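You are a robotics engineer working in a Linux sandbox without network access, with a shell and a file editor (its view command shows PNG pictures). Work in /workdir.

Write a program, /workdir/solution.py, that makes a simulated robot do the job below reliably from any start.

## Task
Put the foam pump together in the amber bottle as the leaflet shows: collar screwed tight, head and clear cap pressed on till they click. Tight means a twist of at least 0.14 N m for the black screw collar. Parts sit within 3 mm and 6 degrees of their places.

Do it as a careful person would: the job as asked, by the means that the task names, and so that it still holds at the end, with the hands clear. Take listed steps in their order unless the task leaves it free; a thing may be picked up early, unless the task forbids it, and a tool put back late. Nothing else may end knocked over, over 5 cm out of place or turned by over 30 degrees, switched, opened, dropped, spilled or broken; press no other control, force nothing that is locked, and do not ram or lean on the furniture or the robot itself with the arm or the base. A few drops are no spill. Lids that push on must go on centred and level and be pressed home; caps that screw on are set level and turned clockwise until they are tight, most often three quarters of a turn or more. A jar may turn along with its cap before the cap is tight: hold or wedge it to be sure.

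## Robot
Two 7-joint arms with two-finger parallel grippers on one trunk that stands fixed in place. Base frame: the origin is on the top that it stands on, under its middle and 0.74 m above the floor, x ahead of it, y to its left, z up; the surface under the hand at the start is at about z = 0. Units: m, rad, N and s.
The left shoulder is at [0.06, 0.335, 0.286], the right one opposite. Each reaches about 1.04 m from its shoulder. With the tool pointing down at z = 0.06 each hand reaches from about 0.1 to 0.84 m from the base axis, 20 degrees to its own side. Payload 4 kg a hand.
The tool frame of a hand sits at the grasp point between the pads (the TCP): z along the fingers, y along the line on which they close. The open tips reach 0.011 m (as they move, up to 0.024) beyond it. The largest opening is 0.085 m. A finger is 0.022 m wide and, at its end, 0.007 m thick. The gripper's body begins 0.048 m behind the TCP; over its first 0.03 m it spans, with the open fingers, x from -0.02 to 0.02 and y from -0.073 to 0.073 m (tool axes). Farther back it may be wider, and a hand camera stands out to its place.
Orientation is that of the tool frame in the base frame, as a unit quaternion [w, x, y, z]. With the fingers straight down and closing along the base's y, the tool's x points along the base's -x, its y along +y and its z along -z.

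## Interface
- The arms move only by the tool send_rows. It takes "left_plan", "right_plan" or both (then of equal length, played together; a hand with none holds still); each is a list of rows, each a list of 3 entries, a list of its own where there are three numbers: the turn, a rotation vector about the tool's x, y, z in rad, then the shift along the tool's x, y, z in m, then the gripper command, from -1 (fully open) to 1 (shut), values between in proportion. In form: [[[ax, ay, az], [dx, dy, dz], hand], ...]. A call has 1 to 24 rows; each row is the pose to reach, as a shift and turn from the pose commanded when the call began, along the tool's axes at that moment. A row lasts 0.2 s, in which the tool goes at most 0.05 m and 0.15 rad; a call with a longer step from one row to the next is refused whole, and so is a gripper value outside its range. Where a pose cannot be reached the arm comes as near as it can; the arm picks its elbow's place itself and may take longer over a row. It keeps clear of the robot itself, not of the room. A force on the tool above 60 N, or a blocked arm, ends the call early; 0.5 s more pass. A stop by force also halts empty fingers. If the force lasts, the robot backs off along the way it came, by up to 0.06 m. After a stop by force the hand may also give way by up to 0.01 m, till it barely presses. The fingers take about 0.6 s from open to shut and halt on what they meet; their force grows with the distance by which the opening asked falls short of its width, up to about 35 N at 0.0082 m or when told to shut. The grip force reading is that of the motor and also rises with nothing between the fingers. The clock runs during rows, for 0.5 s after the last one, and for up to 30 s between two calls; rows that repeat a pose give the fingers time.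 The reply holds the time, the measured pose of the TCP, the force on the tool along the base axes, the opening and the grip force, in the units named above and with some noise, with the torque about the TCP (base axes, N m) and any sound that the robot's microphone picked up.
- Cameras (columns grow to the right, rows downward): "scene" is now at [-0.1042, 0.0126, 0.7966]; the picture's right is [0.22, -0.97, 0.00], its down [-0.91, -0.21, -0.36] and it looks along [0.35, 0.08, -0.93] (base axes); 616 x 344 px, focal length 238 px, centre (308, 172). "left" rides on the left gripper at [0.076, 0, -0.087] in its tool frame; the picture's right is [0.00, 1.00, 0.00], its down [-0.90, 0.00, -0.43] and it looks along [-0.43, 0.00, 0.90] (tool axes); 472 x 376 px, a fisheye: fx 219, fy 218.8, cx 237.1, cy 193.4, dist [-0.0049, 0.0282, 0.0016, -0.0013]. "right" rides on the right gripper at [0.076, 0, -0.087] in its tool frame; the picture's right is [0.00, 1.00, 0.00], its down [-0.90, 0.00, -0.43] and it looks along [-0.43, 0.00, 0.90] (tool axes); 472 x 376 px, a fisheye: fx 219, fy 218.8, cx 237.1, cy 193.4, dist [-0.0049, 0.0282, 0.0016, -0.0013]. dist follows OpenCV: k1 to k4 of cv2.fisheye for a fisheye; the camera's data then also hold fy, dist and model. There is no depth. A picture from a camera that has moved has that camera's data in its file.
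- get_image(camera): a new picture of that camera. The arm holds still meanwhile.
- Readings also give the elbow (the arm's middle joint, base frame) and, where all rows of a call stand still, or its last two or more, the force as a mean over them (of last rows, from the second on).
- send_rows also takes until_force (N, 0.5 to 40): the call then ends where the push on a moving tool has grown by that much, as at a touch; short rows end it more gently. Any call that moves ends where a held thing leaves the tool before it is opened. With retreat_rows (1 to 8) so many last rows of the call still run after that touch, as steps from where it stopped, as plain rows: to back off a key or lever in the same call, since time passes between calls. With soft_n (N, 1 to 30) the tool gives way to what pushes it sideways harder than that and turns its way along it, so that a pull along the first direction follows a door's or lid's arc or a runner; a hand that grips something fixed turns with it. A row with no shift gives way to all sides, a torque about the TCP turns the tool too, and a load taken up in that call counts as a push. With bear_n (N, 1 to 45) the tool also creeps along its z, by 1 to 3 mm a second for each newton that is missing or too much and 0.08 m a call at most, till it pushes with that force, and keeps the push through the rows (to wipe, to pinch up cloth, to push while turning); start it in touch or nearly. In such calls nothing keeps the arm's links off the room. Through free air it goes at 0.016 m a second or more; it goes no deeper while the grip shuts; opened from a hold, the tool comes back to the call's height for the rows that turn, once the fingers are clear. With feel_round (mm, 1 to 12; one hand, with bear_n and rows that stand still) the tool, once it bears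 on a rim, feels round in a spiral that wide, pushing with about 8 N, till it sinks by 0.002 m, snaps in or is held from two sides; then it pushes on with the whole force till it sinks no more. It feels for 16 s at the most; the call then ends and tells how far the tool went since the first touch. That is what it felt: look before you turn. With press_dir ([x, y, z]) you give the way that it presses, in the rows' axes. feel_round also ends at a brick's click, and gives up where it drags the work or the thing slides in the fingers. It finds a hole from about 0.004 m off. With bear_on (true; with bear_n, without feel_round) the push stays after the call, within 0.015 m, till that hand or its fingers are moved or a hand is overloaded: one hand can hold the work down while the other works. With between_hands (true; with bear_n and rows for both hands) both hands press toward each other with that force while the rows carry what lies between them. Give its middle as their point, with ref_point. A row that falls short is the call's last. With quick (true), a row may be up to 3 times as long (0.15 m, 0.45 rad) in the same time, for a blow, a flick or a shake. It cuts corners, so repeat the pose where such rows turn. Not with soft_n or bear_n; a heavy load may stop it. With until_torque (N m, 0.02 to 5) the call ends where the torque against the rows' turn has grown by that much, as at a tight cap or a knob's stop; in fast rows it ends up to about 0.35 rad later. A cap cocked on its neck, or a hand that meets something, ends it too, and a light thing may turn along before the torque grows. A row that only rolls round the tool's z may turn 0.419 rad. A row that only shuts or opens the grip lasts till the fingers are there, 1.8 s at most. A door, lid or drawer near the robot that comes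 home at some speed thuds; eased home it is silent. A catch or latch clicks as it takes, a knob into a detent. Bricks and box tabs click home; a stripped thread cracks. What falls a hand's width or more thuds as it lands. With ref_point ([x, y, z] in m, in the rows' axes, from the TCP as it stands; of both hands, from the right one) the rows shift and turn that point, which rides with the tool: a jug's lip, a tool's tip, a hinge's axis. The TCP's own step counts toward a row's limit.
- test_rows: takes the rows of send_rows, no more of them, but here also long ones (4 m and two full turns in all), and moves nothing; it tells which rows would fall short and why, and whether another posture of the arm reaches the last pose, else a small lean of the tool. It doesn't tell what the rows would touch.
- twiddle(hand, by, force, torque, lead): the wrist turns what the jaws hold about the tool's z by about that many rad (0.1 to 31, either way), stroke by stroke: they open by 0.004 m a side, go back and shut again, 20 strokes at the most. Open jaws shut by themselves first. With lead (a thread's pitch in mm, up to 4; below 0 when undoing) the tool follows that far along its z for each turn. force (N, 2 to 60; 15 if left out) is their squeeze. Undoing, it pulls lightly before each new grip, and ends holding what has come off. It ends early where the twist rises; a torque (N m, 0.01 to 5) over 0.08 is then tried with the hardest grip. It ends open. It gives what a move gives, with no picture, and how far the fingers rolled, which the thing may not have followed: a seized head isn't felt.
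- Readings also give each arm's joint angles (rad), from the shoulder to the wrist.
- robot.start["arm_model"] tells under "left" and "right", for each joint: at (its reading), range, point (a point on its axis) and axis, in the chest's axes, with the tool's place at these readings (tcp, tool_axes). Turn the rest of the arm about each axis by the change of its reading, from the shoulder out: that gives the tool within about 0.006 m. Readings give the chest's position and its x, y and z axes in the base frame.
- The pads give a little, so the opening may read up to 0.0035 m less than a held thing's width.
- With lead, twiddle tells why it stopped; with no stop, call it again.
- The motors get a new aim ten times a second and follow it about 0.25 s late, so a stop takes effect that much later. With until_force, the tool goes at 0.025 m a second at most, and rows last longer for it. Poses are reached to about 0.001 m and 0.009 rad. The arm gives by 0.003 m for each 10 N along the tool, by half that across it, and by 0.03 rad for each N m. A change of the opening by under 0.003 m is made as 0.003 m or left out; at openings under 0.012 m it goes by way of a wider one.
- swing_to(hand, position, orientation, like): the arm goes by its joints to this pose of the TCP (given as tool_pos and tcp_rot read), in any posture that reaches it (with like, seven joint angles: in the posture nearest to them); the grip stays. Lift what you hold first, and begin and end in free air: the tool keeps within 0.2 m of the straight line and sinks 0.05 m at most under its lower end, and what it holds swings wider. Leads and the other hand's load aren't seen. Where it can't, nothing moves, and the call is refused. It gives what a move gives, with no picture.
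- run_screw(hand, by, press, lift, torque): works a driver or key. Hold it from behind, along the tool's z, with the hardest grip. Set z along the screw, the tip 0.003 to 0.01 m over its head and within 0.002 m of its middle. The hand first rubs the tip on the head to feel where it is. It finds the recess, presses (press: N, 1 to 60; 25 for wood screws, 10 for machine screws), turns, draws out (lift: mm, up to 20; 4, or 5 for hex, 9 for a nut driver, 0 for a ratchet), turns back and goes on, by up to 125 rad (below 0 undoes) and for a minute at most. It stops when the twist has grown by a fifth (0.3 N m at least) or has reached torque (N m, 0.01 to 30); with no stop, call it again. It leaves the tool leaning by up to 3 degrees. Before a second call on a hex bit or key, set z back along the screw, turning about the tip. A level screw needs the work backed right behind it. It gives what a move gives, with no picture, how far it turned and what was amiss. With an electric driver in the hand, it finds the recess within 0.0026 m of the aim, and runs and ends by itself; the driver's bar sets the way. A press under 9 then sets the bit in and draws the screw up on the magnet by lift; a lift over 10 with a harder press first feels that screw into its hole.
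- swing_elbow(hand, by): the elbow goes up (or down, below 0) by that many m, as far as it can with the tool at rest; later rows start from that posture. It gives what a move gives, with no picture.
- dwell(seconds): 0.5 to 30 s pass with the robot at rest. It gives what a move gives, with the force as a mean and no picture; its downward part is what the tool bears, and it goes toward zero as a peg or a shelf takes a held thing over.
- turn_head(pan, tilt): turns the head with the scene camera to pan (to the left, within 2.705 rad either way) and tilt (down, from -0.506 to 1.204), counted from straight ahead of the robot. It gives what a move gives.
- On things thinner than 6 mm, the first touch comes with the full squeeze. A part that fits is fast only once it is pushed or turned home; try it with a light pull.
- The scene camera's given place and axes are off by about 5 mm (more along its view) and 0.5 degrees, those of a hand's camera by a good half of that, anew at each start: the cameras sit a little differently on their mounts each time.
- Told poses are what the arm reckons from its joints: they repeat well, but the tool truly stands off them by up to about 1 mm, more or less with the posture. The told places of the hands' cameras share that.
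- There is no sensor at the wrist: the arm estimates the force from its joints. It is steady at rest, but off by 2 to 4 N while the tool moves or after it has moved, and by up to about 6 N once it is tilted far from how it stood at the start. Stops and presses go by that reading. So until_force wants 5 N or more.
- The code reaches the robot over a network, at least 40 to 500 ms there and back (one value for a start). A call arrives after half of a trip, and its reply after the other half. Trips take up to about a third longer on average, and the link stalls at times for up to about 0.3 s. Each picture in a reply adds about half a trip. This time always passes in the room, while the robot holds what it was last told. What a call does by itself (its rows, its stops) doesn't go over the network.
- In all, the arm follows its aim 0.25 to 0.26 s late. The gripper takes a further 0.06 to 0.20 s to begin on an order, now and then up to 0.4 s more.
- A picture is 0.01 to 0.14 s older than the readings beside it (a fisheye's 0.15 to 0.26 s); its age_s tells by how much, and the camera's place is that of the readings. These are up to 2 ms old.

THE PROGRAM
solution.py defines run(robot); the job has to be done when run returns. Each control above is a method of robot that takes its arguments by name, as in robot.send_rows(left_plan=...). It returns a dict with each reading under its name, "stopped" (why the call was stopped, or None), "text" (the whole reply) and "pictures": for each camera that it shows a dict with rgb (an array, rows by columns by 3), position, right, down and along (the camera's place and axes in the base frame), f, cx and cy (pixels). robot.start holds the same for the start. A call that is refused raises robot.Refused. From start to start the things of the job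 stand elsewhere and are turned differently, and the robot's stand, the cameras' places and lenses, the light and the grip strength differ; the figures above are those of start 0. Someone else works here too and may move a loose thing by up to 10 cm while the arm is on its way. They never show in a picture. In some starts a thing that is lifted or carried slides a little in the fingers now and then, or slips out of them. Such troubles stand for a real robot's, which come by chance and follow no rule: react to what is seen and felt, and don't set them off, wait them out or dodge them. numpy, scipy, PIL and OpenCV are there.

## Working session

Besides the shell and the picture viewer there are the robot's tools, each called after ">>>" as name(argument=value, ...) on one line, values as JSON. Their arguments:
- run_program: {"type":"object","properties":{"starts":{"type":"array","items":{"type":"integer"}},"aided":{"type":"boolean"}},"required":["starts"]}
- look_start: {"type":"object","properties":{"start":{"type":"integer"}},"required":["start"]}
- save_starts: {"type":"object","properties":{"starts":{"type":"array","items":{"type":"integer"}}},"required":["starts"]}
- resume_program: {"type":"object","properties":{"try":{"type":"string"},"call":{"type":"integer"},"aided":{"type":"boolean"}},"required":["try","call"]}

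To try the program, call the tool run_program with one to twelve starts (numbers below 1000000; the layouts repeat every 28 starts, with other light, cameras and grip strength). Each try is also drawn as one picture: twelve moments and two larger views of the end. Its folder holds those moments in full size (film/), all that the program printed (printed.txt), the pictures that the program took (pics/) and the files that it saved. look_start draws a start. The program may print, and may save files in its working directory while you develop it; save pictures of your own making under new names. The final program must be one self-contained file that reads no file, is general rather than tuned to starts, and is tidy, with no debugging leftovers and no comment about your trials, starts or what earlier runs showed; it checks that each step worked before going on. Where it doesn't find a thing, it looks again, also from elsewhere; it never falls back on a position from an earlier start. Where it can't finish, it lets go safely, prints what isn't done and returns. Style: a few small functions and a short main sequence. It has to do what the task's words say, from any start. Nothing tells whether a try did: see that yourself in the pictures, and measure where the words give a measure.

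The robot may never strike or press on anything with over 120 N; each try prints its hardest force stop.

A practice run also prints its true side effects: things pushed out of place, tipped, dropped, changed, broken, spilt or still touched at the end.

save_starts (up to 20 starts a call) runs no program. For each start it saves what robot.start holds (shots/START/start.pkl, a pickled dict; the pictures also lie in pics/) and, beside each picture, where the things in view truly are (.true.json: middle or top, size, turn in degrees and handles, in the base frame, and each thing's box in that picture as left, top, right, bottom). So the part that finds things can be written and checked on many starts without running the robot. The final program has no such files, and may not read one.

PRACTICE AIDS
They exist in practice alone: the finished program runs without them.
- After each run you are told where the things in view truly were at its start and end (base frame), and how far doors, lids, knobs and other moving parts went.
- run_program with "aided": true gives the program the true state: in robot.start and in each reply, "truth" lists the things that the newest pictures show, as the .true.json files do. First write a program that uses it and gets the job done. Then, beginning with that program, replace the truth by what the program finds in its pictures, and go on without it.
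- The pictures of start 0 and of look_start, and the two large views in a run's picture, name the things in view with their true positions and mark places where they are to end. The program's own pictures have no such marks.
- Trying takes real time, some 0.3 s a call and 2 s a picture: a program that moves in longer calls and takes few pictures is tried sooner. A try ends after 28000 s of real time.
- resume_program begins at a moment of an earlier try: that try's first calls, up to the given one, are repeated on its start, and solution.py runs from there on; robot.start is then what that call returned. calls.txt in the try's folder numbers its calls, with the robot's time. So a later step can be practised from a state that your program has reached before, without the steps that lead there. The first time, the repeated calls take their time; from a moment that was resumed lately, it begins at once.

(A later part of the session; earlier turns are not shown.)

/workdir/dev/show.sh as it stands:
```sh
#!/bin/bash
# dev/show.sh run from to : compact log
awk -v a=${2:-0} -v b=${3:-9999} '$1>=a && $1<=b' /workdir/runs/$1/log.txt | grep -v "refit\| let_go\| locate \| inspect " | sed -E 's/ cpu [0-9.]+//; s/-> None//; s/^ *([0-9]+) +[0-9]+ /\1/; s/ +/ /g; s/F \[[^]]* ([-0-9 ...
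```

```bash
cd /workdir && dev/show.sh 067_start50 0 9999 150 | awk '/add seal/{p=1} /add barrel/{p=0} p' | head -30; dev/show.sh 067_start60 0 9999 150 | awk '/add cap/{p=1} p' | head -60
```

```text
29add seal 
35 spot seal -> True q0.51/556 [-1.7 0.2 -0.5] tilt 0/0
35 pick seal right w10.0 g4.5 tilt -0 vert 0 h 17 op 5
36 grip right [20.0] -> [20.4] gf 0.0 Fz 1.2
38 confirm seal -> q0.55/299 [-1.7 0.8 -0.5] tilt 0/0
40 move right touch 6.0 False at [110.4 1.2 79.9] short [0.2 -0.0 37.2] Fz 2.6 w [20.4]
42 grip right [8.3] -> [9.2] gf 0.7 Fz 3.3
43 grip right [20.0] -> [20.0] gf 0.1 Fz 2.9
44 TROUBLE the fingers did not get hold of it
44 recover seal 
55 spot bottle -> True q0.33/851 [-0.2 -0.7 -0.5] tilt 0/0
60 spot seal -> True q0.57/576 [0.8 -0.2 -0.5] tilt 0/0
60 pick seal right w10.0 g4.5 tilt -0 vert 0 h 17 op 5
61 grip right [20.0] -> [20.0] gf 0.1 Fz -1.2
66 confirm seal -> q0.54/281 [-1.5 1.6 -0.5] tilt 0/0
68 move right touch 6.0 False at [111.2 2.4 50.6] short [0.8 0.4 7.9] Fz 2.9 w [20.0]
70 grip right [8.3] -> [10.0] gf 6.7 Fz -0.5
71 put right 
77 watchers right -> 
79 check_hold right -> q0.31/468 [0.2 0.7 -0.3] tilt 0/1
79 confirm bottle -> q0.31/786 [-0.2 0.8 -0.5] tilt 0/0
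81 move right touch 6.0 False at [148.6 105.7 137.6] short [0.4 -0.5 2.2] Fz 2.4 w [10.0]
82 grip right [13.5] -> [13.6] gf 0.0 Fz 1.4
83 move right touch 30 True at [148.3 105.6 122.4] short [-0.3 -0.1 -0.1] Fz 0.6 w [13.6]
84 grip right [20.0] -> [19.6] gf 0.0 Fz 0.6
91 confirm bottle -> q0.43/1482 [-1.1 0.2 -0.5] tilt 0/0
91 spot_fitted seal -> q0.60/688 [-1.0 0.3 -0.2] tilt 0/0 true [0.148, 0.12, 0.112]
351add cap 
359 spot cap -> True q0.29/532 [-0.6 0.2 -0.5] tilt 0/0
359 pick cap right w46.3 g0.4 tilt -15 vert 15 h 48 op 9
360 grip right [64.3] -> [64.0] gf 0.0 Fz 0.4
363 confirm cap -> q0.42/203 [-0.2 -0.1 -0.5] tilt 0/0
365 move right touch 6.0 True at [354.9 -380.9 67.7] short [-0.3 0.8 -0.4] Fz -0.2 w [64.0]
366 grip right [43.3] -> [45.5] gf 7.0 Fz 0.4
367 put right 
368 watchers right -> parked
369 check_hold right -> q0.28/327 [0.1 1.0 -0.5] tilt 0/0
369 confirm bottle -> q0.31/285 [0.1 -0.8 -0.5] tilt 0/0
371 TRUTH moved bottle [0.176, -0.233, 0.057] -> [0.172, -0.216, 0.062] tilt 17
371 TRUTH moved piston [0.176, -0.232, 0.134] -> [0.166, -0.193, 0.135] tilt 18
371 TRUTH moved collar [0.176, -0.233, 0.119] -> [0.167, -0.198, 0.122] tilt 17
371 TRUTH moved head [0.176, -0.229, 0.161] -> [0.163, -0.182, 0.16] tilt 18
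371 SLID cap [-14.4 -0.3 -21.0] up in tool [ 0.259 0.002 -0.966] tilt 70 w 0.0458 in send_rows
371 move right touch 6.0 True at [174.6 -228.3 187.9] short [0.1 0.7 0.2] Fz 1.3 w [45.8]
372 TRUTH moved bottle [0.172, -0.216, 0.062] -> [0.176, -0.228, 0.058] tilt 5
372 TRUTH moved piston [0.166, -0.193, 0.135] -> [0.177, -0.221, 0.136] tilt 6
372 TRUTH moved collar [0.167, -0.198, 0.122] -> [0.176, -0.223, 0.121] tilt 5
372 TRUTH moved head [0.163, -0.182, 0.16] -> [0.176, -0.215, 0.162] tilt 6
372 TRUTH moved cap [0.171, -0.215, 0.172] -> [0.215, -0.299, 0.033] tilt 90
372 heard thud
372 grip right [64.3] -> [64.4] gf 0.0 Fz -0.2
373 TRUTH moved bottle [0.176, -0.228, 0.058] -> [0.176, -0.233, 0.057] tilt 0
373 TRUTH moved piston [0.177, -0.221, 0.136] -> [0.176, -0.233, 0.134] tilt 0
373 TRUTH moved collar [0.176, -0.223, 0.121] -> [0.176, -0.233, 0.119] tilt 0
373 TRUTH moved head [0.176, -0.215, 0.162] -> [0.175, -0.229, 0.161] tilt 0
373 TRUTH moved cap [0.215, -0.299, 0.033] -> [0.217, -0.295, 0.032] tilt 91
378 confirm bottle -> q0.12/1268 [0.2 0.6 -0.5] tilt 0/0
378 spot_fitted cap -> q-0.01/581 [-39.6 69.0 131.6] tilt 36/91 true [0.217, -0.295, 0.032]
385 confirm bottle -> q0.13/2519 [-0.1 1.2 -0.5] tilt 0/0
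385 spot_fitted cap -> q-0.03/1134 [-43.8 59.2 119.1] tilt 11/91 true [0.217, -0.295, 0.032]
385 recover cap 
392 spot bottle -> True q0.17/2008 [0.8 1.2 -0.5] tilt 0/0
397 confirm bottle -> q0.13/1243 [0.5 1.0 -0.5] tilt 0/0
397 spot_fitted cap -> q0.00/579 [-38.3 60.4 122.0] tilt 10/91 true [0.217, -0.295, 0.032]
403 confirm bottle -> q0.17/2484 [0.8 1.0 -0.5] tilt 0/0
403 spot_fitted cap -> q0.03/647 [-37.4 60.3 90.0] tilt 11/91 true [0.217, -0.295, 0.032]
408 spot cap -> True q0.17/309 [-0.1 -2.2 0.1] tilt 90/91
408 pick cap right w46.3 g1.5 tilt 105 vert 21 h 30 op 9
409 grip right [64.3] -> [64.4] gf 0.1 Fz 0.1
413 confirm cap -> q0.18/312 [-0.1 0.7 0.1] tilt 90/91
415 move right touch 6.0 True at [218.5 -291.2 44.9] short [0.3 -0.1 0.1] Fz 1. w [64.4]
416 grip right [43.3] -> [46.5] gf 7.3 Fz 1.
417 put right 
419 refused swing_to it found no way there; nothing moved
421 refused swing_to it found no way there; nothing moved
426 watchers right -> 
428 check_hold right -> q0.23/602 [-0.5 0.8 -0.8] tilt 0/0
428 confirm bottle -> q0.17/1721 [-0.2 1.7 -0.5] tilt 0/0
430 move right touch 6.0 True at [189.5 -234.3 157.0] short [0.5 -0.2 1.3] Fz 4.1 w [47.3]
431 grip right [64.3] -> [64.4] gf 0.1 Fz 0.4
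438 confirm bottle -> q0.28/1267 [-0.3 2.1 -0.5] tilt 0/0
438 spot_fitted cap -> q0.31/601 [-0.6 0.9 -1.4] tilt 1/0 true [0.176, -0.232, 0.157]
438 press_home cap 
439 move left touch None True at [392.5 84.3 395.6] short [0.1 0.2 -0.1] Fz 3.9 w [0.0]
439 grip left [0.0] -> [0.0] gf 24.8 Fz 3.9
445 confirm bottle -> q0.32/538 [0.6 1.0 -0.5] tilt 0/0
447 move left touch None True at [176.9 -231.5 219.4] short [0.3 0.5 -0.4] Fz 3.1 w [0.0]
```

```bash
cd /workdir && wc -l src/* && cat src/h_task.py
```

```text
  136 src/a_geom.py
  243 src/b_arm.py
  107 src/c_parts.py
  300 src/d_vision.py
   81 src/e_plan.py
  267 src/f_bench.py
  264 src/g_watch.py
  267 src/h_task.py
 1665 total


# ---------------------------------------------------------------- handling the parts

FIRM = 45.0
SHORT_OF_SEAT = 0.0025
TIGHT = 0.3
PITCH = 0.003
PECKS = np.vstack([np.zeros(3), 1.3 * MM * heading(around(6)), 2.6 * MM * heading(around(12))])


def aim_anew(bench, arm, thing, tool):
    """Look at a thing from close by; a tool pose that was planned for it follows it to where it now shows."""
    last = bench.places[thing]
    confirm(bench, thing, [glance(bench, arm)])
    return bench.places[thing] @ inv(last) @ tool


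def pick(bench, part, arm, grasp, q):
    """Take a part and lift it free."""
    arm.grip(grasp.opening)
    bench.send(arm, q)
    tool = aim_anew(bench, arm, part, bench.places[part] @ grasp.tool)
    arm.move(approach(tool))
    if part is SEAL and not arm.move(lifted(tool, -0.01), 0.003, TOUCH) and arm.tool[2, 3] < tool[2, 3] - MM:
        deeper = arm.aim[2, 3] + 0.7 * MM - tool[2, 3]      # just clear of what lies inside the ring
        tool, grasp.tool = lifted(tool, deeper), lifted(grasp.tool, deeper)
    arm.move(tool, 0.004) if part is SEAL else arm.ease(tool)
    arm.grasp = grasp
    if norm(arm.tool[:3, 3] - tool[:3, 3]) < 0.002:
        arm.grip(grasp.band.width - grasp.band.squeeze)
    if not (arm.holding() and arm.width < grasp.band.width + 0.003):
        arm.grip(grasp.opening)
        arm.move(approach(tool))
        raise Trouble("the fingers did not get hold of it")
    arm.part, rise = part, bench.lift(part)
    del bench.places[part]
    arm.move(lifted(arm.aim, rise), 0.008)


def let_go(arm):
    """Open the fingers and draw them back along themselves."""
    arm.part = None
    arm.grip(arm.grasp.opening)
    arm.move(arm.aim @ pose(-0.045 * Z), 0.008)


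def set_down(bench, arm, stances=(True, False)):
    """Put what the arm holds on a free place on the table, standing if it can, else lying."""
    plan = next(filter(None, (bench.plan_set_down(arm, arm.part, arm.grasp, standing) for standing in stances)), None)
    require(plan, "there is no way to set it down")
    bench.send(arm, plan[1])
    arm.move(lifted(plan[2] @ arm.grasp.tool, -MM), 0.003, TOUCH)
    bench.places[arm.part] = plan[2]
    let_go(arm)


def fetch(bench, part):
    """The arm that holds the part so that it can go in; a part that lies awkwardly is first set down in a better way."""
    for _ in range(3):
        if not (part in bench.places and bench.on_bottle(part)):
            locate(bench, part)
        plan = bench.plan_direct(part)
        if plan:
            pick(bench, part, *plan[1:])
            return plan[1]
        plan, standing = next(((plan, standing) for standing in (True, False) for plan in [bench.plan_shift(part, standing)] if plan), (None, None))
        require(plan, "neither hand can get at it")
        pick(bench, part, *plan[1:])
        set_down(bench, plan[1], [standing])
    raise Trouble("it keeps lying awkwardly")


def feel_in(arm, tool, pecks):
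    """Lower the held part till the tool is at this pose; where it is stopped, lift it a little and try beside. Tell how short it stays."""
    centre, least, peck, height = np.zeros(3), np.inf, 0, arm.aim[2, 3] - tool[2, 3]
    while peck < pecks:
        aim = pose(centre + PECKS[peck]) @ tool
        arm.move(lifted(aim, height))
        arm.move(lifted(aim, -0.002), 0.003, TOUCH)
        short = arm.tool[2, 3] - tool[2, 3]
        if short < SHORT_OF_SEAT:
            break
        if short < least - 0.002:
            centre, least, peck = centre + PECKS[peck], short, 0
        peck, height = peck + 1, short + 0.002
        arm.move(lifted(aim, height))
    return short


def turn_toward(frame, other):
    """The turn about its z that brings a frame nearest to another."""
    axes = frame[:3, :3].T @ other[:3, :3]
    return np.arctan2(axes[1, 0] - axes[0, 1], axes[0, 0] + axes[1, 1])


def release_pose(bench, arm, lookers):
    """The tool's pose for letting go of the held part, from fresh views of it and of the bottle."""
    part, views = arm.part, [view_of(bench, picture_of(bench, own.side), own, loaded=False) for own in lookers]
    check_hold(bench, arm, views)
    confirm(bench, BOTTLE, views, moved(arm.tool @ inv(arm.grasp.tool), part.solids))
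    seat = lifted(bench.places[BOTTLE], part.seat) @ turn(Z, turn_toward(bench.places[BOTTLE], arm.aim @ inv(arm.grasp.tool)))
    above = release_height(part, arm.grasp.band.width, arm.grasp.tool, bench.stack(), 0)
    return lifted(seat @ arm.grasp.tool, part.proud + part.catch + min(above, part.drop))


def lower(bench, arm):
    """Bring the held part down into its place, looking again each time that it is held up."""
    lookers, hover = watchers(bench, arm), arm.aim[2, 3]
    tool = release_pose(bench, arm, lookers)
    for pecks in (1, 7, len(PECKS)):
        if pecks > 1:
            with suppress(Trouble):
                tool = release_pose(bench, arm, lookers)
        short = feel_in(arm, tool, pecks)
        if short < SHORT_OF_SEAT:
            return
    if short > 0.008:      # any deeper, it might take along what it is stuck on
        arm.move(lifted(arm.aim, hover - arm.aim[2, 3]), 0.008)
        raise Trouble("it does not go in")


def put(bench, arm):
    """Carry the held part over the bottle, feel it into its place and let go; if it slips there, it may be in all the same."""
    part, plan = arm.part, bench.plan_put(arm, arm.part, arm.grasp)
    require(plan, "the hand can't bring it to the bottle")
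    bench.send(arm, plan[1])
    arm.clicked = bench.other(arm).clicked = False
    try:
        lower(bench, arm)
        if part.catch:
            arm.move(lifted(arm.tool, -0.011), 0.002, 3 * TOUCH)
    except Trouble:
        if arm.part:
            raise
    if arm.part is SEAL:      # sliding deeper frees the inner finger if the ring clings to it
        arm.part = None
        arm.grip(0.0135)
        arm.move(lifted(arm.tool, -0.015), 0.002, 30)
    let_go(arm)
    bench.fitted[part] = part.seat + part.proud


def grip_height(bench):
    return bench.fitted[COLLAR] + 0.009 + tip_reach(0.047)


def slide_bottle(bench, holder, tool):
    """Slide the held bottle along the table till the tool is at this pose."""
    start = holder.aim
    holder.move(tool, 0.004, 3 * TOUCH)
    bench.places[BOTTLE] = pose((holder.aim @ inv(start) @ bench.places[BOTTLE])[:3, 3] * [1, 1, 0])


def screw_tight(bench):
    """Hold the bottle with one hand, slid to where there is room, and turn the collar with the other until it resists."""
    plan = next(filter(None, (bench.plan_hold(grip_height(bench), shift) for shift in bench.roomy_shifts())), None)
    require(plan, "neither hand can hold the bottle")
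    _, holder, q, tool, slide = plan
    holder.grip(OPEN)
    bench.send(holder, q)
    tool = aim_anew(bench, holder, BOTTLE, tool)
    holder.move(approach(tool))
    try:
        require(holder.ease(tool), "the hand met something on its way to the bottle")
        holder.grip(0.047)
        require(0.052 < holder.width < 0.06, "the fingers missed the bottle")
        slide_bottle(bench, holder, slide @ tool)
        require(any(twist_collar(bench, bench.other(holder)) for _ in range(8)), "it does not get tight")
        bench.park(bench.other(holder))
        slide_bottle(bench, holder, tool)
    finally:
        holder.grip(OPEN)
        holder.move(approach(holder.aim), 0.008)


def twist_collar(bench, arm):
    """Turn the collar on by one series of strokes; tell whether it got tight."""
    plan = bench.plan_above(arm, bench.over_bottle(grip_height(bench)), bench.other(arm).balls())
    require(plan, "the hand can't get above the collar")
    arm.grip(0.07)
    bench.go(arm, plan[2])
    tool = aim_anew(bench, arm, BOTTLE, plan[3])
    arm.move(lifted(tool, 0.04))
    try:
        require(arm.ease(tool), "the hand met something on its way to the collar")
        arm.read(bench.robot.twiddle(hand=arm.side, by=20, force=20, torque=TIGHT, lead=PITCH / MM))
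        bench.fitted[COLLAR] = max(COLLAR.seat, bench.fitted[COLLAR] - PITCH * arm.reply["fingers rolled"] / (2 * np.pi))
        return "torque asked for" in str(arm.reply["stopped"])
    finally:
        arm.grip(0.07)
        arm.move(lifted(arm.aim, 0.05), 0.008)


def press_home(bench, part):
    """Press on the top of a part with the closed fingers until it clicks, keeping the tips from straying as the arm gives."""
    plan = best_of((bench.plan_above(arm, bench.over_bottle(part.seat + part.height + tip_reach(0))) for arm in bench.arms), 2)
    require(plan, "neither hand can get above it")
    _, arm, q, tool = plan
    arm.grip(0)
    bench.send(arm, q)
    tool = aim_anew(bench, arm, BOTTLE, tool)
    arm.move(lifted(tool, 0.015))
    way, unloaded = [arm.aim], arm.force[2]
    while len(way) < 25 and not bench.clicked() and arm.force[2] - unloaded < FIRM:
        stray = ((arm.tool - tool) @ [0, 0, tip_reach(0), 1])[:3] * [1, 1, 0]
        way.append(pose(-1.3 * stray * (arm.force[2] - unloaded > 3) - 0.002 * Z) @ arm.aim)
        arm.move(way[-1])
    arm.move(way[0], 0.004)
    arm.move(lifted(tool, 0.04))


def recover(bench, part, afresh):
    """Take stock after a trouble: find the bottle again and see whether the part has stayed on it; to start afresh, set it down."""
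    locate(bench, BOTTLE)
    if bench.holder() and afresh:
        set_down(bench, bench.holder())
    if bench.on_bottle(part):
        inspect(bench, part)


def add(bench, part):
    """Get one part into its place and make it fast, starting over where a step fails."""
    for attempt in range(8):
        try:
            if attempt:
                recover(bench, part, attempt % 2 == 0)
            if part not in bench.fitted:
                put(bench, bench.holder() or fetch(bench, part))
                require(inspect(bench, part) < np.inf, "it is not in its place")
            if part.proud:
                screw_tight(bench) if part is COLLAR else press_home(bench, part)
                bench.fitted[part] = part.seat
                require(inspect(bench, part) < 0.003, "it is not home")
            return
        except Trouble as trouble:
            print(f"{part.name}: {trouble}")
    raise Trouble(f"gave up on the {part.name}")


def withdraw(bench):
    """Let go of everything and take both hands away."""
    for arm in bench.arms:
        with suppress(Trouble):
            if arm.part:
                set_down(bench, arm)
        with suppress(Trouble):
            if arm in bench.parking:
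                bench.park(arm)


def run(robot):
    bench, missing = Bench(robot), list(PARTS)
    try:
        for arm in bench.arms:
            calibrate(arm, robot.start["pictures"][arm.side])
        scan_room(bench)
        for arm in bench.arms:
            bench.choose_parking(arm)
        survey(bench)
        while missing:
            add(bench, missing[0])
            del missing[0]
    except Trouble as trouble:
        print(trouble)
    withdraw(bench)
    print("Not done: " + ", ".join(part.name for part in missing) if missing else "The pump is put together.")
```

```bash
cd /workdir && cat src/g_watch.py
```

```text
# ---------------------------------------------------------------- keeping track of the things

CONVINCING = {TOP: 0.3, LEAFLET: 0.3, BOARD: 0.08, BOTTLE: 0.07, HEAD: 0.06}
SURE = {BOTTLE: 80, SEAL: 100, BARREL: 80, SPRING: 22, PISTON: 60, COLLAR: 120, GAUZE: 14, HEAD: 60, CAP: 50}      # scores from close by
PADS_IN_CAMERA = np.array([0, 0.034, 0.104])
SEATED = {SEAL: 0.28, BARREL: 0.21, SPRING: 0.25, PISTON: 0.23, COLLAR: 0.13, GAUZE: 0.15, HEAD: 0.15, CAP: 0.12}


def convincing(thing, find):
    return find.quality > CONVINCING.get(thing, 0.1)


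def calibrate(arm, picture):
    """Find how the hand's camera sits on its mount from where it sees the open fingers."""
    view = View(picture, np.zeros((0, 4))).within(arm.tool)
    pads = fit([Match(PADS, view, [])], np.eye(4), [0.003, 0.003, 0.003, 0, 0, 0.004], blurs=(BLURS[0], *BLURS))
    arm.camera_error = inv(view.frame) @ inv(pads.place) @ view.frame


def picture_of(bench, camera):
    return bench.robot.get_image(camera=camera)["pictures"][camera]


def view_of(bench, picture, arm=None, loaded=True):
    return View(picture, np.vstack([own.balls(loaded) for own in bench.arms]), arm)


def glance(bench, arm):
    return view_of(bench, picture_of(bench, arm.side), arm)


def look(bench, point, span, count, views=(), leans=(0, 0.6), arms=()):
    """Views of a point from several sides, added to those at hand; an arm that holds something does the looking itself."""
    views = list(views)

    def alike(way):
        return 5 * sum(max(0, 0.55 - norm(unit(view.eye - point) - way)) for view in views)
    for _ in range(count):
        plan = bench.plan_look(point, span, leans, arms or [arm for arm in bench.arms if arm.part] or bench.arms, alike)
        if plan:
            with suppress(Trouble):
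                bench.send(*plan[1:])
                views.append(glance(bench, plan[1]))
    require(views, "no hand can get a sight of the place")
    return views


def matches_of(bench, thing, views, place, screens=[]):
    """The thing as it would show among the others, at about this place or in the open."""
    others, shape = MAST[:3] + ARM_BASES + bench.things(thing) + screens, assembly(bench) if thing is BOTTLE else thing
    return [Match(shape, view, others, nearby(others, middle_of(thing, place), 0.04 * (thing is not BOARD))) for view in views]


def assembly(bench):
    """The bottle with what shows of the parts in it, as one thing."""
    frames = [(pose(height * Z), part) for part, height in bench.fitted.items() if part is not SPRING]
    return replace(BOTTLE, solids=BOTTLE.solids + [solid for frame, part in frames for solid in moved(frame, part.solids)],
                   holes=[hole for frame, part in frames[-1:] for hole in moved(frame, part.holes)])


def ground_of(bench):
    return moved(bench.table[0], TOP.solids) + (moved(bench.places[BOARD], BOARD.solids) if BOARD in bench.places else [])


def scan_room(bench):
    """Find the table, the leaflet, the board and roughly the bottle with the head's camera, and with more views where it takes them."""
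    views = [view_of(bench, bench.robot.start["pictures"][arm.side], arm) for arm in bench.arms]
    places, others = {}, MAST[:3] + ARM_BASES
    for pans, tilt in (((-0.9, 0.9, 0), 1.2), ((-1.6, -0.45, 0.45), 1.0), ((-1.2, 1.3, 0), 0.8)):
        for pan in pans:
            bench.robot.turn_head(pan=pan, tilt=tilt)
            views.insert(0, view_of(bench, picture_of(bench, "scene")))
        for thing in (thing for thing in (TOP, LEAFLET, BOARD, BOTTLE) if thing not in places):
            matches = [Match(thing, view, others) for view in (views if thing is LEAFLET else views[:-2])]
            ground = moved(places[TOP], TOP.solids) if TOP in places else TABLE
            find = search(matches, 0.2 * X, 0.8, ground, count=2 if thing is TOP else 5, blurs=BLURS[:2])
            if convincing(thing, find):
                places[thing] = find.place
                others = others + moved(find.place, {TOP: [], LEAFLET: EASEL}.get(thing, thing.solids))
        if len(places) == 4:
            bench.furnish(places.pop(TOP))
            bench.places = places
            return
    raise Trouble("the table, the leaflet, the board and the bottle are not all in sight")


def refit(bench, thing, views, shift=0.003):
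    """Refit the board or the leaflet, either way round, and seek it anew if it is not where it was; what stands on it goes with it."""
    last = bench.places[thing]
    matches = matches_of(bench, thing, views, last)
    find = fit(matches, last, freedom(thing, shift, 3 * shift), blurs=(BLURS[0], *BLURS))
    if shift > 0.005 or not convincing(thing, find) and find.length > 300:
        start = find if convincing(thing, find) else search(matches, last[:3, 3], 0.15, TABLE)
        find = best_finds([fit(matches, start.place @ turn(Z, yaw), freedom(thing, 0.004, 0.01)) for yaw in (0, np.pi)], 1)[0]
    if convincing(thing, find) and find.length > 300:
        for other, place in bench.places.items():
            if other is thing or distance(bench.whereabouts(other), moved(last, thing.solids)) < MM:
                bench.places[other] = find.place @ inv(last) @ place


def spot(bench, thing, views, centre, radius):
    """Seek the bottle or a part in these views, on its station and on the ground within a circle; give the find if it convinces."""
    ground, station = ground_of(bench), bench.station(thing) if thing in PARTS else pose(Z)
    matches = matches_of(bench, thing, views, station)
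    find = search(matches, centre, radius, ground, count=3)
    find.place = rested(thing, find.place, ground)
    whole = sum(Match(match.thing, match.view, []).outline(find.place, 0)[1].sum() for match in matches)
    find.length = max(find.length, 0.6 * whole)      # a find that is mostly hidden proves little
    home = fit(matches, station, freedom(BOARD, 0.7 * MM, 0), blurs=BLURS[1:], rounds=3)
    find = home if home.score > 0.85 * find.score else find
    return find if convincing(thing, find) else None


def straighten(bench, views):
    """Turn each hand's camera about the pads, which leave that open, till all views agree on the board."""
    matches, used = matches_of(bench, BOARD, views, bench.places[BOARD]), [view.arm for view in views]
    spread = np.hstack([freedom(BOARD, 0.002, 0.01)] + [np.array([0, 0, 0, 0.01, 0.01, 0.004]) * (arm in used) for arm in bench.arms])
    for blur, share in zip((*BLURS, 0.0), (1, 0.5, 0.2, 0.1)):
        board = bench.places[BOARD]
        outlines = [match.outline(board, blur) for match in matches]

        def unpack(changes):
            turns = {arm: nudge(changes[..., k:k + 6], PADS_IN_CAMERA) for arm, k in zip(bench.arms, (6, 12))}
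            return nudge(changes[..., :6], board[:3, 3]) @ board, turns

        def rate(changes):
            places, turns = unpack(changes)
            return sum(match.rate(outline, view.frame @ inv(view.frame @ turns[view.arm]) @ places, blur)
                       for view, match, outline in zip(views, matches, outlines))
        bench.places[BOARD], turns = unpack(climb(rate, share * spread, rounds=10))
        for arm in bench.arms:
            arm.camera_error = arm.camera_error @ turns[arm]
        for view in views:
            view.frame = view.frame @ turns[view.arm]


def survey(bench):
    """Find the board, the bottle and the parts from above, keeping clear of where they may stand."""
    board, known, tube, views = bench.places[BOARD], bench.room, MM * np.r_[STATIONS[BARREL][:2], 0], []
    bench.room = known + [block(board, [0.6, 0.4, 0.14])] + moved(board, [rod(side * tube, side * tube + 0.135 * Z, 0.022) for side in (1, -1)])
    for arm, x in itertools.product(bench.arms, (0.15, 0.05, -0.05, -0.15)):
        with suppress(Trouble):
            views = look(bench, (board @ [x, 0, 0.03, 1])[:3], 0.27, 1, views, arms=[arm])
    bench.room = known
    require(views, "neither hand can get a sight of the board")
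    refit(bench, BOARD, views, 0.008)
    straighten(bench, views)
    refit(bench, LEAFLET, views, 0.008)
    for thing in (BOTTLE, SEAL, GAUZE, COLLAR, PISTON, BARREL, HEAD, CAP, SPRING):
        find = spot(bench, thing, views, board[:3, 3], 0.35)
        if find:
            bench.places[thing] = find.place


def hints(bench, thing):
    """Circles in which to seek a thing: where it was last seen, then wherever on the table it seems to show from farther off."""
    centre = bench.whereabouts(thing)
    yield centre, 0.13
    grid = carry(bench.table[0], np.array(list(itertools.product((-0.27, 0, 0.27), np.linspace(-0.48, 0.48, 5), [0]))))
    for point in grid[np.argsort(norm(grid - centre, axis=1))]:
        with suppress(Trouble):
            find = spot(bench, thing, look(bench, point, 0.3, 2), point, 0.21)
            if find:
                yield middle_of(thing, find.place) * [1, 1, 0], 0.04


def locate(bench, thing):
    """Find the bottle or a part from close by; from straight above, the spring can't be told from its socket."""
    height, leans = (0.09 if thing is BOTTLE else 0.03) * Z, (0.45, 0.75) if thing is SPRING else (0, 0.6)
    for centre, radius in hints(bench, thing):
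        with suppress(Trouble):
            views = look(bench, centre + height, 0.2, 2, leans=leans)
            refit(bench, BOARD, views)
            refit(bench, LEAFLET, views + [view_of(bench, picture_of(bench, "scene"))])
            find = spot(bench, thing, views, centre, radius)
            if find and find.score > SURE[thing]:
                bench.places[thing] = find.place
                return
    raise Trouble(f"the {thing.name} is nowhere to be seen")


def confirm(bench, thing, views, screens=[]):
    """Correct the place of a thing along the ground from fresh views, as far as they show it; it must not have gone."""
    place, doubt = bench.places[thing], 0.0004 if thing is SPRING else 0.002      # the spring's outline is too vague to go by
    find = triangulate(matches_of(bench, thing, views, place, screens), place, [doubt, doubt, 0.001 if views[1:] else 0.0004])
    if find.length > 60:
        require(convincing(thing, find), f"the {thing.name} is no longer where it was")
        line_up(views, find)
        level = (place - find.place)[2, 3]
        line_up(views, replace(find, misses=[-level * Z] * len(views)))
        bench.places[thing] = lifted(find.place, level)


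def watchers(bench, arm):
    """The arms that see a part held over the bottle: the one that holds it, and the other if it can easily get to look from the side."""
    helper, point = bench.other(arm), bench.over_bottle(top_of(bench.stack()) + 0.02)
    swept = np.vstack(carry(pose(np.outer([0, 0.5, 1], -bench.hover_height(arm.part) * Z)), arm.balls())) * [1, 1, 1, 1.4]
    for _ in range(3):
        plan = bench.plan_look(point, 0.24, (0.9, 1.4), [helper], lambda way: 2 - 2 * abs(way @ arm.tool[:3, 1]), swept)
        way = plan and bench.way(helper, plan[2], [0.025], 15)
        with suppress(Trouble):
            if way and all(map(helper.swing, way)):
                return [helper, arm]
    return [arm]


def check_hold(bench, arm, views):
    """Correct how the part sits between the fingers, and line the views up on it."""
    close = fingers(arm.width) + moved(inv(arm.tool) @ bench.places[BOTTLE], bench.stack())
    matches = [Match(arm.part, view.within(arm.tool), [], close) for view in views]
    doubt = [MM, 0.3 * MM + abs(arm.width - arm.grasp.band.width) / 2, MM]
    find = triangulate(matches, inv(arm.grasp.tool), doubt)
    slid = best_finds([fit(matches, find.place, [0.004, 0, 0.004, 0, 0.12, 0], blurs=(BLURS[1], *BLURS[1:])) for _ in range(3)], 1)[0]
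    slid = triangulate(matches, slid.place, doubt)
    if slid.score > 1.5 * find.score + 10:
        find = slid
    if convincing(arm.part, find):
        arm.grasp.tool = inv(find.place)
        line_up(views, find)
    for view in views:
        view.within(inv(arm.tool))


def spot_fitted(bench, part, views):
    """The best find of a part at the top of the stack, seated or cocked."""
    guess = lifted(bench.places[BOTTLE], bench.fitted[part])
    below = moved(bench.places[BOTTLE], bench.stack()[:-len(part.solids)])
    matches = [Match(part, view, MAST[:3] + ARM_BASES + bench.things(BOTTLE), below) for view in views]
    starts = [guess @ turn(Z, yaw) for yaw in around(8 if part is HEAD else 1)]
    finds = [fit(matches, start, [MM, MM, 0.002, 0.02, 0.02, 0.3 * (part is HEAD)], blurs=BLURS[1:]) for start in starts]
    if best_finds(finds, 1)[0].quality < 0.15:
        finds += [fit(matches, lifted(guess, rise), [0.003, 0.003, 0.004, 0.15, 0.15, 0.1], blurs=(BLURS[1], *BLURS[1:])) for rise in np.arange(0, 0.03, 0.004)]
    return best_finds(finds, 1)[0]


def spring_shows(bench, views):
    """Whether the spring's end is seen from above in the barrel, whose empty bore is far darker than its rim."""
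    def brightness(view, radius, height):
        ring = carry(bench.places[BOTTLE], radius * heading(around(24)) + height * Z)
        return sample(view.hues, view.pixels(ring)[None])[..., 2].mean()
    return np.mean([brightness(view, 0.0035, 0.118) - brightness(view, 0.013, 0.128) for view in views]) > -1.25


def inspect(bench, part):
    """How far above its seat a part sits in the bottle, seen from two sides and in doubt from two more; infinite if it does not."""
    views, leans = [], (0.05, 0.25) if part is SPRING else (0.4, 0.9)
    bench.fitted.setdefault(part, part.seat + part.proud)
    bench.places.pop(part, None)
    for _ in range(2):
        views = look(bench, bench.over_bottle(part.seat + part.height - 0.02), 0.18, 2, views, leans)
        confirm(bench, BOTTLE, views)
        find = spot_fitted(bench, part, views)
        top = (inv(bench.places[BOTTLE]) @ find.place @ [0, 0, part.height, 1])[:3] - (part.seat + part.height) * Z
        there = find.quality > SEATED[part] and top[2] > -0.005
        sits = norm(top[:2]) < 0.004 and top[2] < part.proud + part.catch + 0.004 and find.place[2, 2] > 0.98
        if spring_shows(bench, views) if part is SPRING else there and sits:
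            return top[2]
    del bench.fitted[part]
    bench.clues[part] = bench.over_bottle(0)
    if there:
        bench.places[part] = find.place
    return np.inf
```

```bash
cd /workdir && cat src/f_bench.py
```

```text
# ---------------------------------------------------------------- the two arms in the room

def best_of(options, count):
    """The cheapest of the first few options that exist; an option begins with its cost."""
    return min(itertools.islice(filter(None, options), count), key=lambda option: option[0], default=None)


class Bench:
    """The arms, what is known of the room and the things, and moves that keep clear of them."""

    def __init__(self, robot):
        self.clues = {}       # where parts were when they got lost
        self.robot, self.arms = robot, [Arm(robot, side, self.clues) for side in ("left", "right")]
        self.room, self.table = list(TABLE), None
        self.places, self.parking = {}, {}
        self.fitted = {}      # the parts in the bottle, with the heights of their feet

    def other(self, arm):
        return self.arms[arm is self.arms[0]]

    def holder(self):
        return next((arm for arm in self.arms if arm.part), None)

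    def whereabouts(self, thing):
        """The point of the table over which a thing was last known to be."""
        point = middle_of(thing, self.places[thing]) if thing in self.places else self.clues.get(thing, self.station(thing)[:3, 3])
        return point * [1, 1, 0]

    def station(self, part):
        return self.places[BOARD] @ pose(MM * np.array(STATIONS[part]))

    def on_bottle(self, part):
        return part in self.fitted or not self.holder() and norm(self.whereabouts(part) - self.whereabouts(BOTTLE)) < 0.035

    def clicked(self):
        return any(arm.clicked for arm in self.arms)

    def stack(self):
        """The bottle and the parts put in so far, in the bottle's frame."""
        return BOTTLE.solids + SHOULDER + [solid for part, height in self.fitted.items() for solid in moved(pose(height * Z), part.solids)]

    def things(self, *without):
        shapes = {BOTTLE: self.stack(), LEAFLET: EASEL}
        return [solid for thing, place in self.places.items() if thing not in without for solid in moved(place, shapes.get(thing, thing.solids))]

    def solids(self, *without):
        return self.room + self.things(*without)

    def reach(self, arm, tools, solids, other=None):
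        """Cost and posture for the first of some tool poses, such that the rest follow from it by short moves."""
        first = q = arm.chain.postures(tools[0])
        if not len(first):
            return None
        other = self.other(arm).balls_at(self.parking[self.other(arm)], OPEN) if other is None else other
        bulk, room, slack = np.array([ball for ball in hand_balls(0.05) if ball[3] > 0.02]), np.ones(len(q)), np.ones(len(q))
        for tool in tools:
            q, there = arm.chain.follow(q, tool)
            room = np.minimum(room, np.where(there, arm.clearance(q, solids, other, bulk), -1))
            slack = np.minimum(slack, arm.chain.slack(q))
            good = (room > 0.003) & (slack > 0.04)
            first, q, room, slack = first[good], q[good], room[good], slack[good]
            if not len(q):
                return None
        travel = norm((first - arm.q) * JOINT_WEIGHTS, axis=1)
        detour = np.maximum(0, -arm.clearance((first + arm.q) / 2, solids, other, bulk))
        cost = 0.12 * travel + 5 * detour + 25 * np.maximum(0, 0.04 - room) + 3 * np.maximum(0, 0.3 - slack) + 2 * np.maximum(0, 0.4 - np.abs(q[:, 5]))
        cost += 10 * np.maximum(0, 0.11 - apart(link_balls(*arm.chain.forward(q)[:2]), other))
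        cost += sum(np.maximum(0, 2 - norm((first - posture) * JOINT_WEIGHTS, axis=1)) for posture in arm.shunned)
        return cost.min(), first[cost.argmin()]

    def clearance(self, arm):
        solids, other, hand = self.solids(), self.other(arm).balls(), arm.hand()
        return lambda q: arm.clearance(q, solids, other, hand)

    def way(self, arm, q, margins=(0.025, 0.018, 0.012, 0.008), rounds=60):
        return next(filter(None, (route(arm.chain, arm.q, q, self.clearance(arm), margin, rounds) for margin in margins)), [])

    def go(self, arm, q):
        """Swing an arm to a posture by a free way, found anew where the arm leaves the planned one."""
        target = arm.chain.forward(q[None])[0][0]
        for attempt in range(4):
            if attempt:
                side = arm.chain.within(arm.q + 0.25 * random.standard_normal((40, 7)))
                all(map(arm.swing, self.way(arm, side[self.clearance(arm)(side).argmax()], rounds=10)))
            all(map(arm.swing, self.way(arm, q)))
            if np.abs(arm.tool - target).max() < 0.02:
                return
        arm.shunned.append(q)
        raise Trouble(f"no free way for the {arm.side} arm")

    def furnish(self, table):
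        """Take the room from the table's outline: an edge far from the arms' bases stands at a wall with a shelf."""
        self.table, (frame, half) = block(table, [0.8, 1.22, 1]), (table, TOP.solids[0][1])
        for axis, sign in itertools.product((0, 1), (1, -1)):
            out = sign * frame[:3, axis]
            edge, facing = frame[:3, 3] @ out + half[axis], turn(Z, np.arctan2(out[1], out[0]))
            self.room.append(block(facing @ pose([edge + 0.95, 0, 0]), [1, 6, 6]))
            if min(edge - base[:3, 3] @ out for base, _ in ARM_BASES) > 0.15:
                fixtures = block(facing @ pose([edge + 0.5, 0, 0]), [1, 6, 6]), block(facing @ pose([edge + 0.3, 0, 1.645]), [1, 6, 2])
                self.room += [solid for solid in fixtures if min(gap(arm.balls(), [solid]) for arm in self.arms) > -0.025]
        for arm in self.arms:
            for joint in (1, 2) if distance(arm.chain.points[3], self.room) < 0.08 else ():      # it can't straighten up to change sides
                (arm.chain.high if arm.q[joint] < 0 else arm.chain.low)[joint] = 0

    def choose_parking(self, arm):
        """A roomy, compact posture above the things and away from the work, and easy to get to from the way the arm stands."""
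        work, clearance = (self.places[BOARD][:3, 3] + self.places[BOTTLE][:3, 3]) / 2, self.clearance(arm)

        def merit(changes):
            q = arm.chain.within(arm.q + changes)
            tool, joints, _ = arm.chain.forward(q)
            points = np.concatenate([link_balls(tool, joints)[:, 4:, :3], tool[:, None, :3, 3]], 1)
            span, heights = norm(points[..., :2] - arm.chain.points[0][:2], axis=2).max(1), points[..., 2]
            excess = np.maximum(0, [span - 0.42, 0.38 - heights.min(1), heights.max(1) - 0.8, heights[:, -1] - 0.6]).sum(0)
            away = np.minimum(distance(points, [rod(work, work + 0.6 * Z, 0)]), 0.6)
            return away.mean(1) + away.min(1) + 10 * np.minimum(clearance(q), 0.05) - 5 * excess - 0.05 * norm(changes, axis=1)
        options = (arm.chain.within(arm.q + climb(merit, np.array([0.9, 0.5, 0.8, 0.5, 0.5, 0.5, 0.5]), 10, 450)) for _ in range(10))
        self.parking[arm] = next((q for q in options if self.way(arm, q, [0.02], 10)), arm.q)

    def parked(self, arm):
        return np.abs(arm.q - self.parking[arm]).max() < 0.2

    def park(self, arm):
        if not self.parked(arm):
            self.go(arm, self.parking[arm])

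    def send(self, arm, q):
        """Bring one arm to a posture with the other out of its way; if it hems the other in, it makes room first."""
        try:
            self.park(self.other(arm))
        except Trouble:
            self.park(arm)
            self.park(self.other(arm))
        self.go(arm, q)

    def plan_look(self, point, span, leans, arms, dislike, other=None):
        """Cost, arm and posture for a clear sight of a point; dislike puts a cost on the direction that it is seen from."""
        solids, screens = self.solids(), [solid for solid in self.things() if norm((solid[0][:3, 3] - point)[:2]) > 0.02]

        def option(arm):
            frame = turn(Z, random.uniform(0, 7)) @ turn(Y, random.uniform(*leans)) @ turn(Z, random.uniform(0, 7))
            eye = point + span * frame[:3, 2]
            tool = pose(eye) @ frame @ TOOL_DOWN @ turn(Y, 0.15) @ pose(-CAMERA_PLACE)
            hand, sight = carry(tool, arm.hand()), [rod(eye, point + 0.05 * frame[:3, 2], 0.01)]
            clear = first_hit(eye, -frame[None, :3, 2], screens + MAST + ARM_BASES)[0] > span - 0.04 and gap(hand, solids + MAST + ARM_BASES) > 0.025
            found = clear and (other is None or min(apart(hand, other) - 0.03, gap(other, sight)) > 0) and self.reach(arm, [tool], solids, other)
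            if found and gap(link_balls(*arm.chain.forward(found[1][None])[:2])[0], sight) > 0:
                return found[0] + dislike(frame[:3, 2]) + 0.5 * (not self.parked(self.other(arm))), arm, found[1]
        return best_of((option(arm) for _ in range(200) for arm in arms), 16)

    def plan_pick(self, arm, part, grasp):
        tool = self.places[part] @ grasp.tool
        return self.reach(arm, [approach(tool), tool, lifted(tool, self.lift(part))], self.solids(part))

    def lift(self, part):
        """How far a part has to rise to come free of what it stands on or in."""
        balls, heights = carry(self.places[part], balls_of(part.solids)), np.arange(0.04, 0.14, 0.01)
        free = gap(carry(pose(np.outer(heights, Z)), balls), self.solids(part)) > 0.005
        return heights[np.argmax(free)]

    def plan_put(self, arm, part, grasp, count=24):
        """Cost, posture and the part's pose at its seat."""
        solids, hand = self.solids(part, BOTTLE), hand_balls(grasp.band.width + 0.008)
        rise = self.hover_height(part)

        def option(yaw):
            seat = lifted(self.places[BOTTLE], part.seat) @ turn(Z, yaw)
            tools = lifted(seat @ grasp.tool, np.array([rise, 0.0, 0.05]))
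            found = gap(carry(tools, hand), solids + MAST + ARM_BASES).min() > 0.008 and self.reach(arm, tools, solids)
            return found and (*found, seat)
        return best_of(map(option, around(24)[np.arange(24) * 7 % 24]), count)

    def hover_height(self, part):
        """How far above its seat a part is well clear of the bottle and what sticks out of it."""
        return top_of(self.stack()) + 0.025 - part.seat

    def plan_direct(self, part):
        """Cost, arm, grasp and posture for taking a part so that it can go straight into the bottle."""
        puts = {}

        def option(grasp, arm):
            pick, key = self.plan_pick(arm, part, grasp), (arm, *np.round(grasp.tool[2, :3], 2))
            if pick and key not in puts:
                puts[key] = self.plan_put(arm, part, grasp, 3)
            return pick and puts[key] and (grasp.cost + pick[0] + puts[key][0], arm, grasp, pick[1])
        choices = grasps(part, self.places[part], self.solids(part), self.stack())
        return best_of((option(grasp, arm) for grasp in choices for arm in self.arms), 8)

    def free_spots(self, arm, part):
        """Free places on the table, best first: roomy, near the bottle and in easy reach, above all of this arm."""
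        grid = np.stack(np.meshgrid(np.arange(0.1, 0.6, 0.025), np.arange(-0.6, 0.5, 0.025), [0.012]), -1).reshape(-1, 3)
        things = self.solids(part)[1:] + MAST + ARM_BASES
        room = np.minimum(distance(grid[:, None] + np.outer([0, 0.08], Z), things).min(1), -distance(grid, [self.table]))
        spans = np.array([norm((grid - own.chain.points[0])[:, :2], axis=1) for own in (arm, self.other(arm))])
        cost = 20 * np.maximum(0, 0.11 - room) + norm(grid - self.places[BOTTLE][:3, 3], axis=1)
        cost += [10, 1] @ np.maximum(0, np.abs(spans - 0.46) - 0.17) + random.uniform(0, 0.1, len(grid))
        order = np.argsort(cost)
        return grid[order[room[order] > 0.05]][:5] * [1, 1, 0]

    def plan_set_down(self, arm, part, grasp, standing):
        """Cost, posture and the part's pose for setting it on the table, on its foot or else on its side."""
        solids = self.solids(part)
        hand = np.vstack([hand_points(grasp.band.width), hand_points(grasp.band.width + 0.012)])

        def option(spot, yaw):
            place = pose(spot) @ turn(Z, yaw) @ rest
            tools = lifted(place @ grasp.tool, np.array([0.05, 0.001]))
            clear = gap(carry(tools, hand), solids + MAST + ARM_BASES).min() > 0.5 * MM
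            found = clear and self.reach(arm, tools, solids)
            return found and (*found, place)
        rest = np.eye(4) if standing else lying(part) @ turn(Z, -np.arctan2(grasp.tool[1, 2], grasp.tool[0, 2]))
        if (rest @ grasp.tool)[2, 2] < -0.2:
            return best_of(itertools.starmap(option, itertools.product(self.free_spots(arm, part), around(12))), 6)

    def plan_shift(self, part, standing):
        """Cost, arm, grasp and posture for taking a part so that it can be set down in a better way."""
        puts = {}

        def option(grasp, arm):
            pick, key = self.plan_pick(arm, part, grasp), (arm, *np.round(grasp.tool[2], 3))
            if pick and key not in puts:
                puts[key] = self.plan_set_down(arm, part, grasp, standing)
            return pick and puts[key] and (grasp.cost + pick[0] + puts[key][0], arm, grasp, pick[1])
        choices = grasps(part, self.places[part], self.solids(part))
        return best_of((option(grasp, arm) for grasp in choices for arm in self.arms), 4)

    def plan_above(self, arm, point, other=None, count=12):
        """Cost, arm, posture and tool pose for working straight down on a point."""
        solids = self.solids(BOTTLE)

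        def option(yaw):
            tool = pose(point) @ turn(Z, yaw) @ TOOL_DOWN
            found = self.reach(arm, lifted(tool, np.array([0.04, -0.01])), solids, other)
            return found and (found[0], arm, found[1], tool)
        return best_of(map(option, around(12)[np.arange(12) * 5 % 12]), count)

    def over_bottle(self, height):
        return self.places[BOTTLE][:3, 3] + height * Z

    def roomy_shifts(self):
        """Free shifts of the bottle along the table, best first: a hand that turns over it needs room from the arms' bases."""
        shifts = np.vstack([np.zeros(3)] + [span * heading(around(16)) for span in (0.03, 0.06, 0.09)])
        spots = self.over_bottle(0.01) + shifts
        room = np.minimum(distance(np.linspace(spots[0], spots, 6), self.things(BOTTLE) + MAST).min(0), -distance(spots, [self.table]))
        order = np.argsort(5 * np.maximum(0, 0.16 - distance(spots, ARM_BASES)) + norm(shifts, axis=1))
        return shifts[order[room[order] > min(0.04, room[0] - MM)]]

    def plan_hold(self, height, shift):
        """Cost, arm, posture, tool pose and slide for holding the bottle from the side and swinging it aside about the wrist,
        so that the other arm can work above it."""
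        solids = self.solids(BOTTLE)

        def option(arm, yaw, stance):
            tool = self.places[BOTTLE] @ turn(Z, yaw) @ stance
            change = np.r_[shift, np.cross(unit(tool[:3, 2] * [1, 1, 0]), shift) / 0.28]
            slides = nudge(np.outer([0, 0.5, 1], change), self.over_bottle(0))
            way = np.array([approach(tool), *slides @ tool, approach(slides[-1] @ tool)])
            found = gap(carry(way, hand_balls(OPEN)), solids + MAST + ARM_BASES).min() > 0.004 and self.reach(arm, way[:-1], solids)
            return found and (found[0] - stance[2, 2], arm, found[1], tool, slides[-1])

        def shared(cost, arm, q, tool, slide):
            balls = arm.balls_at(arm.chain.follow(q[None], slide @ tool)[0][0], 0.055)
            above = self.plan_above(self.other(arm), self.over_bottle(height) + shift, balls, 4)
            return above and (cost + above[0], arm, q, tool, slide)
        options = filter(None, itertools.starmap(option, itertools.product(self.arms, around(72), BOTTLE_HOLDS)))
        return best_of(itertools.starmap(shared, sorted(options, key=lambda option: option[0])), 6)
```

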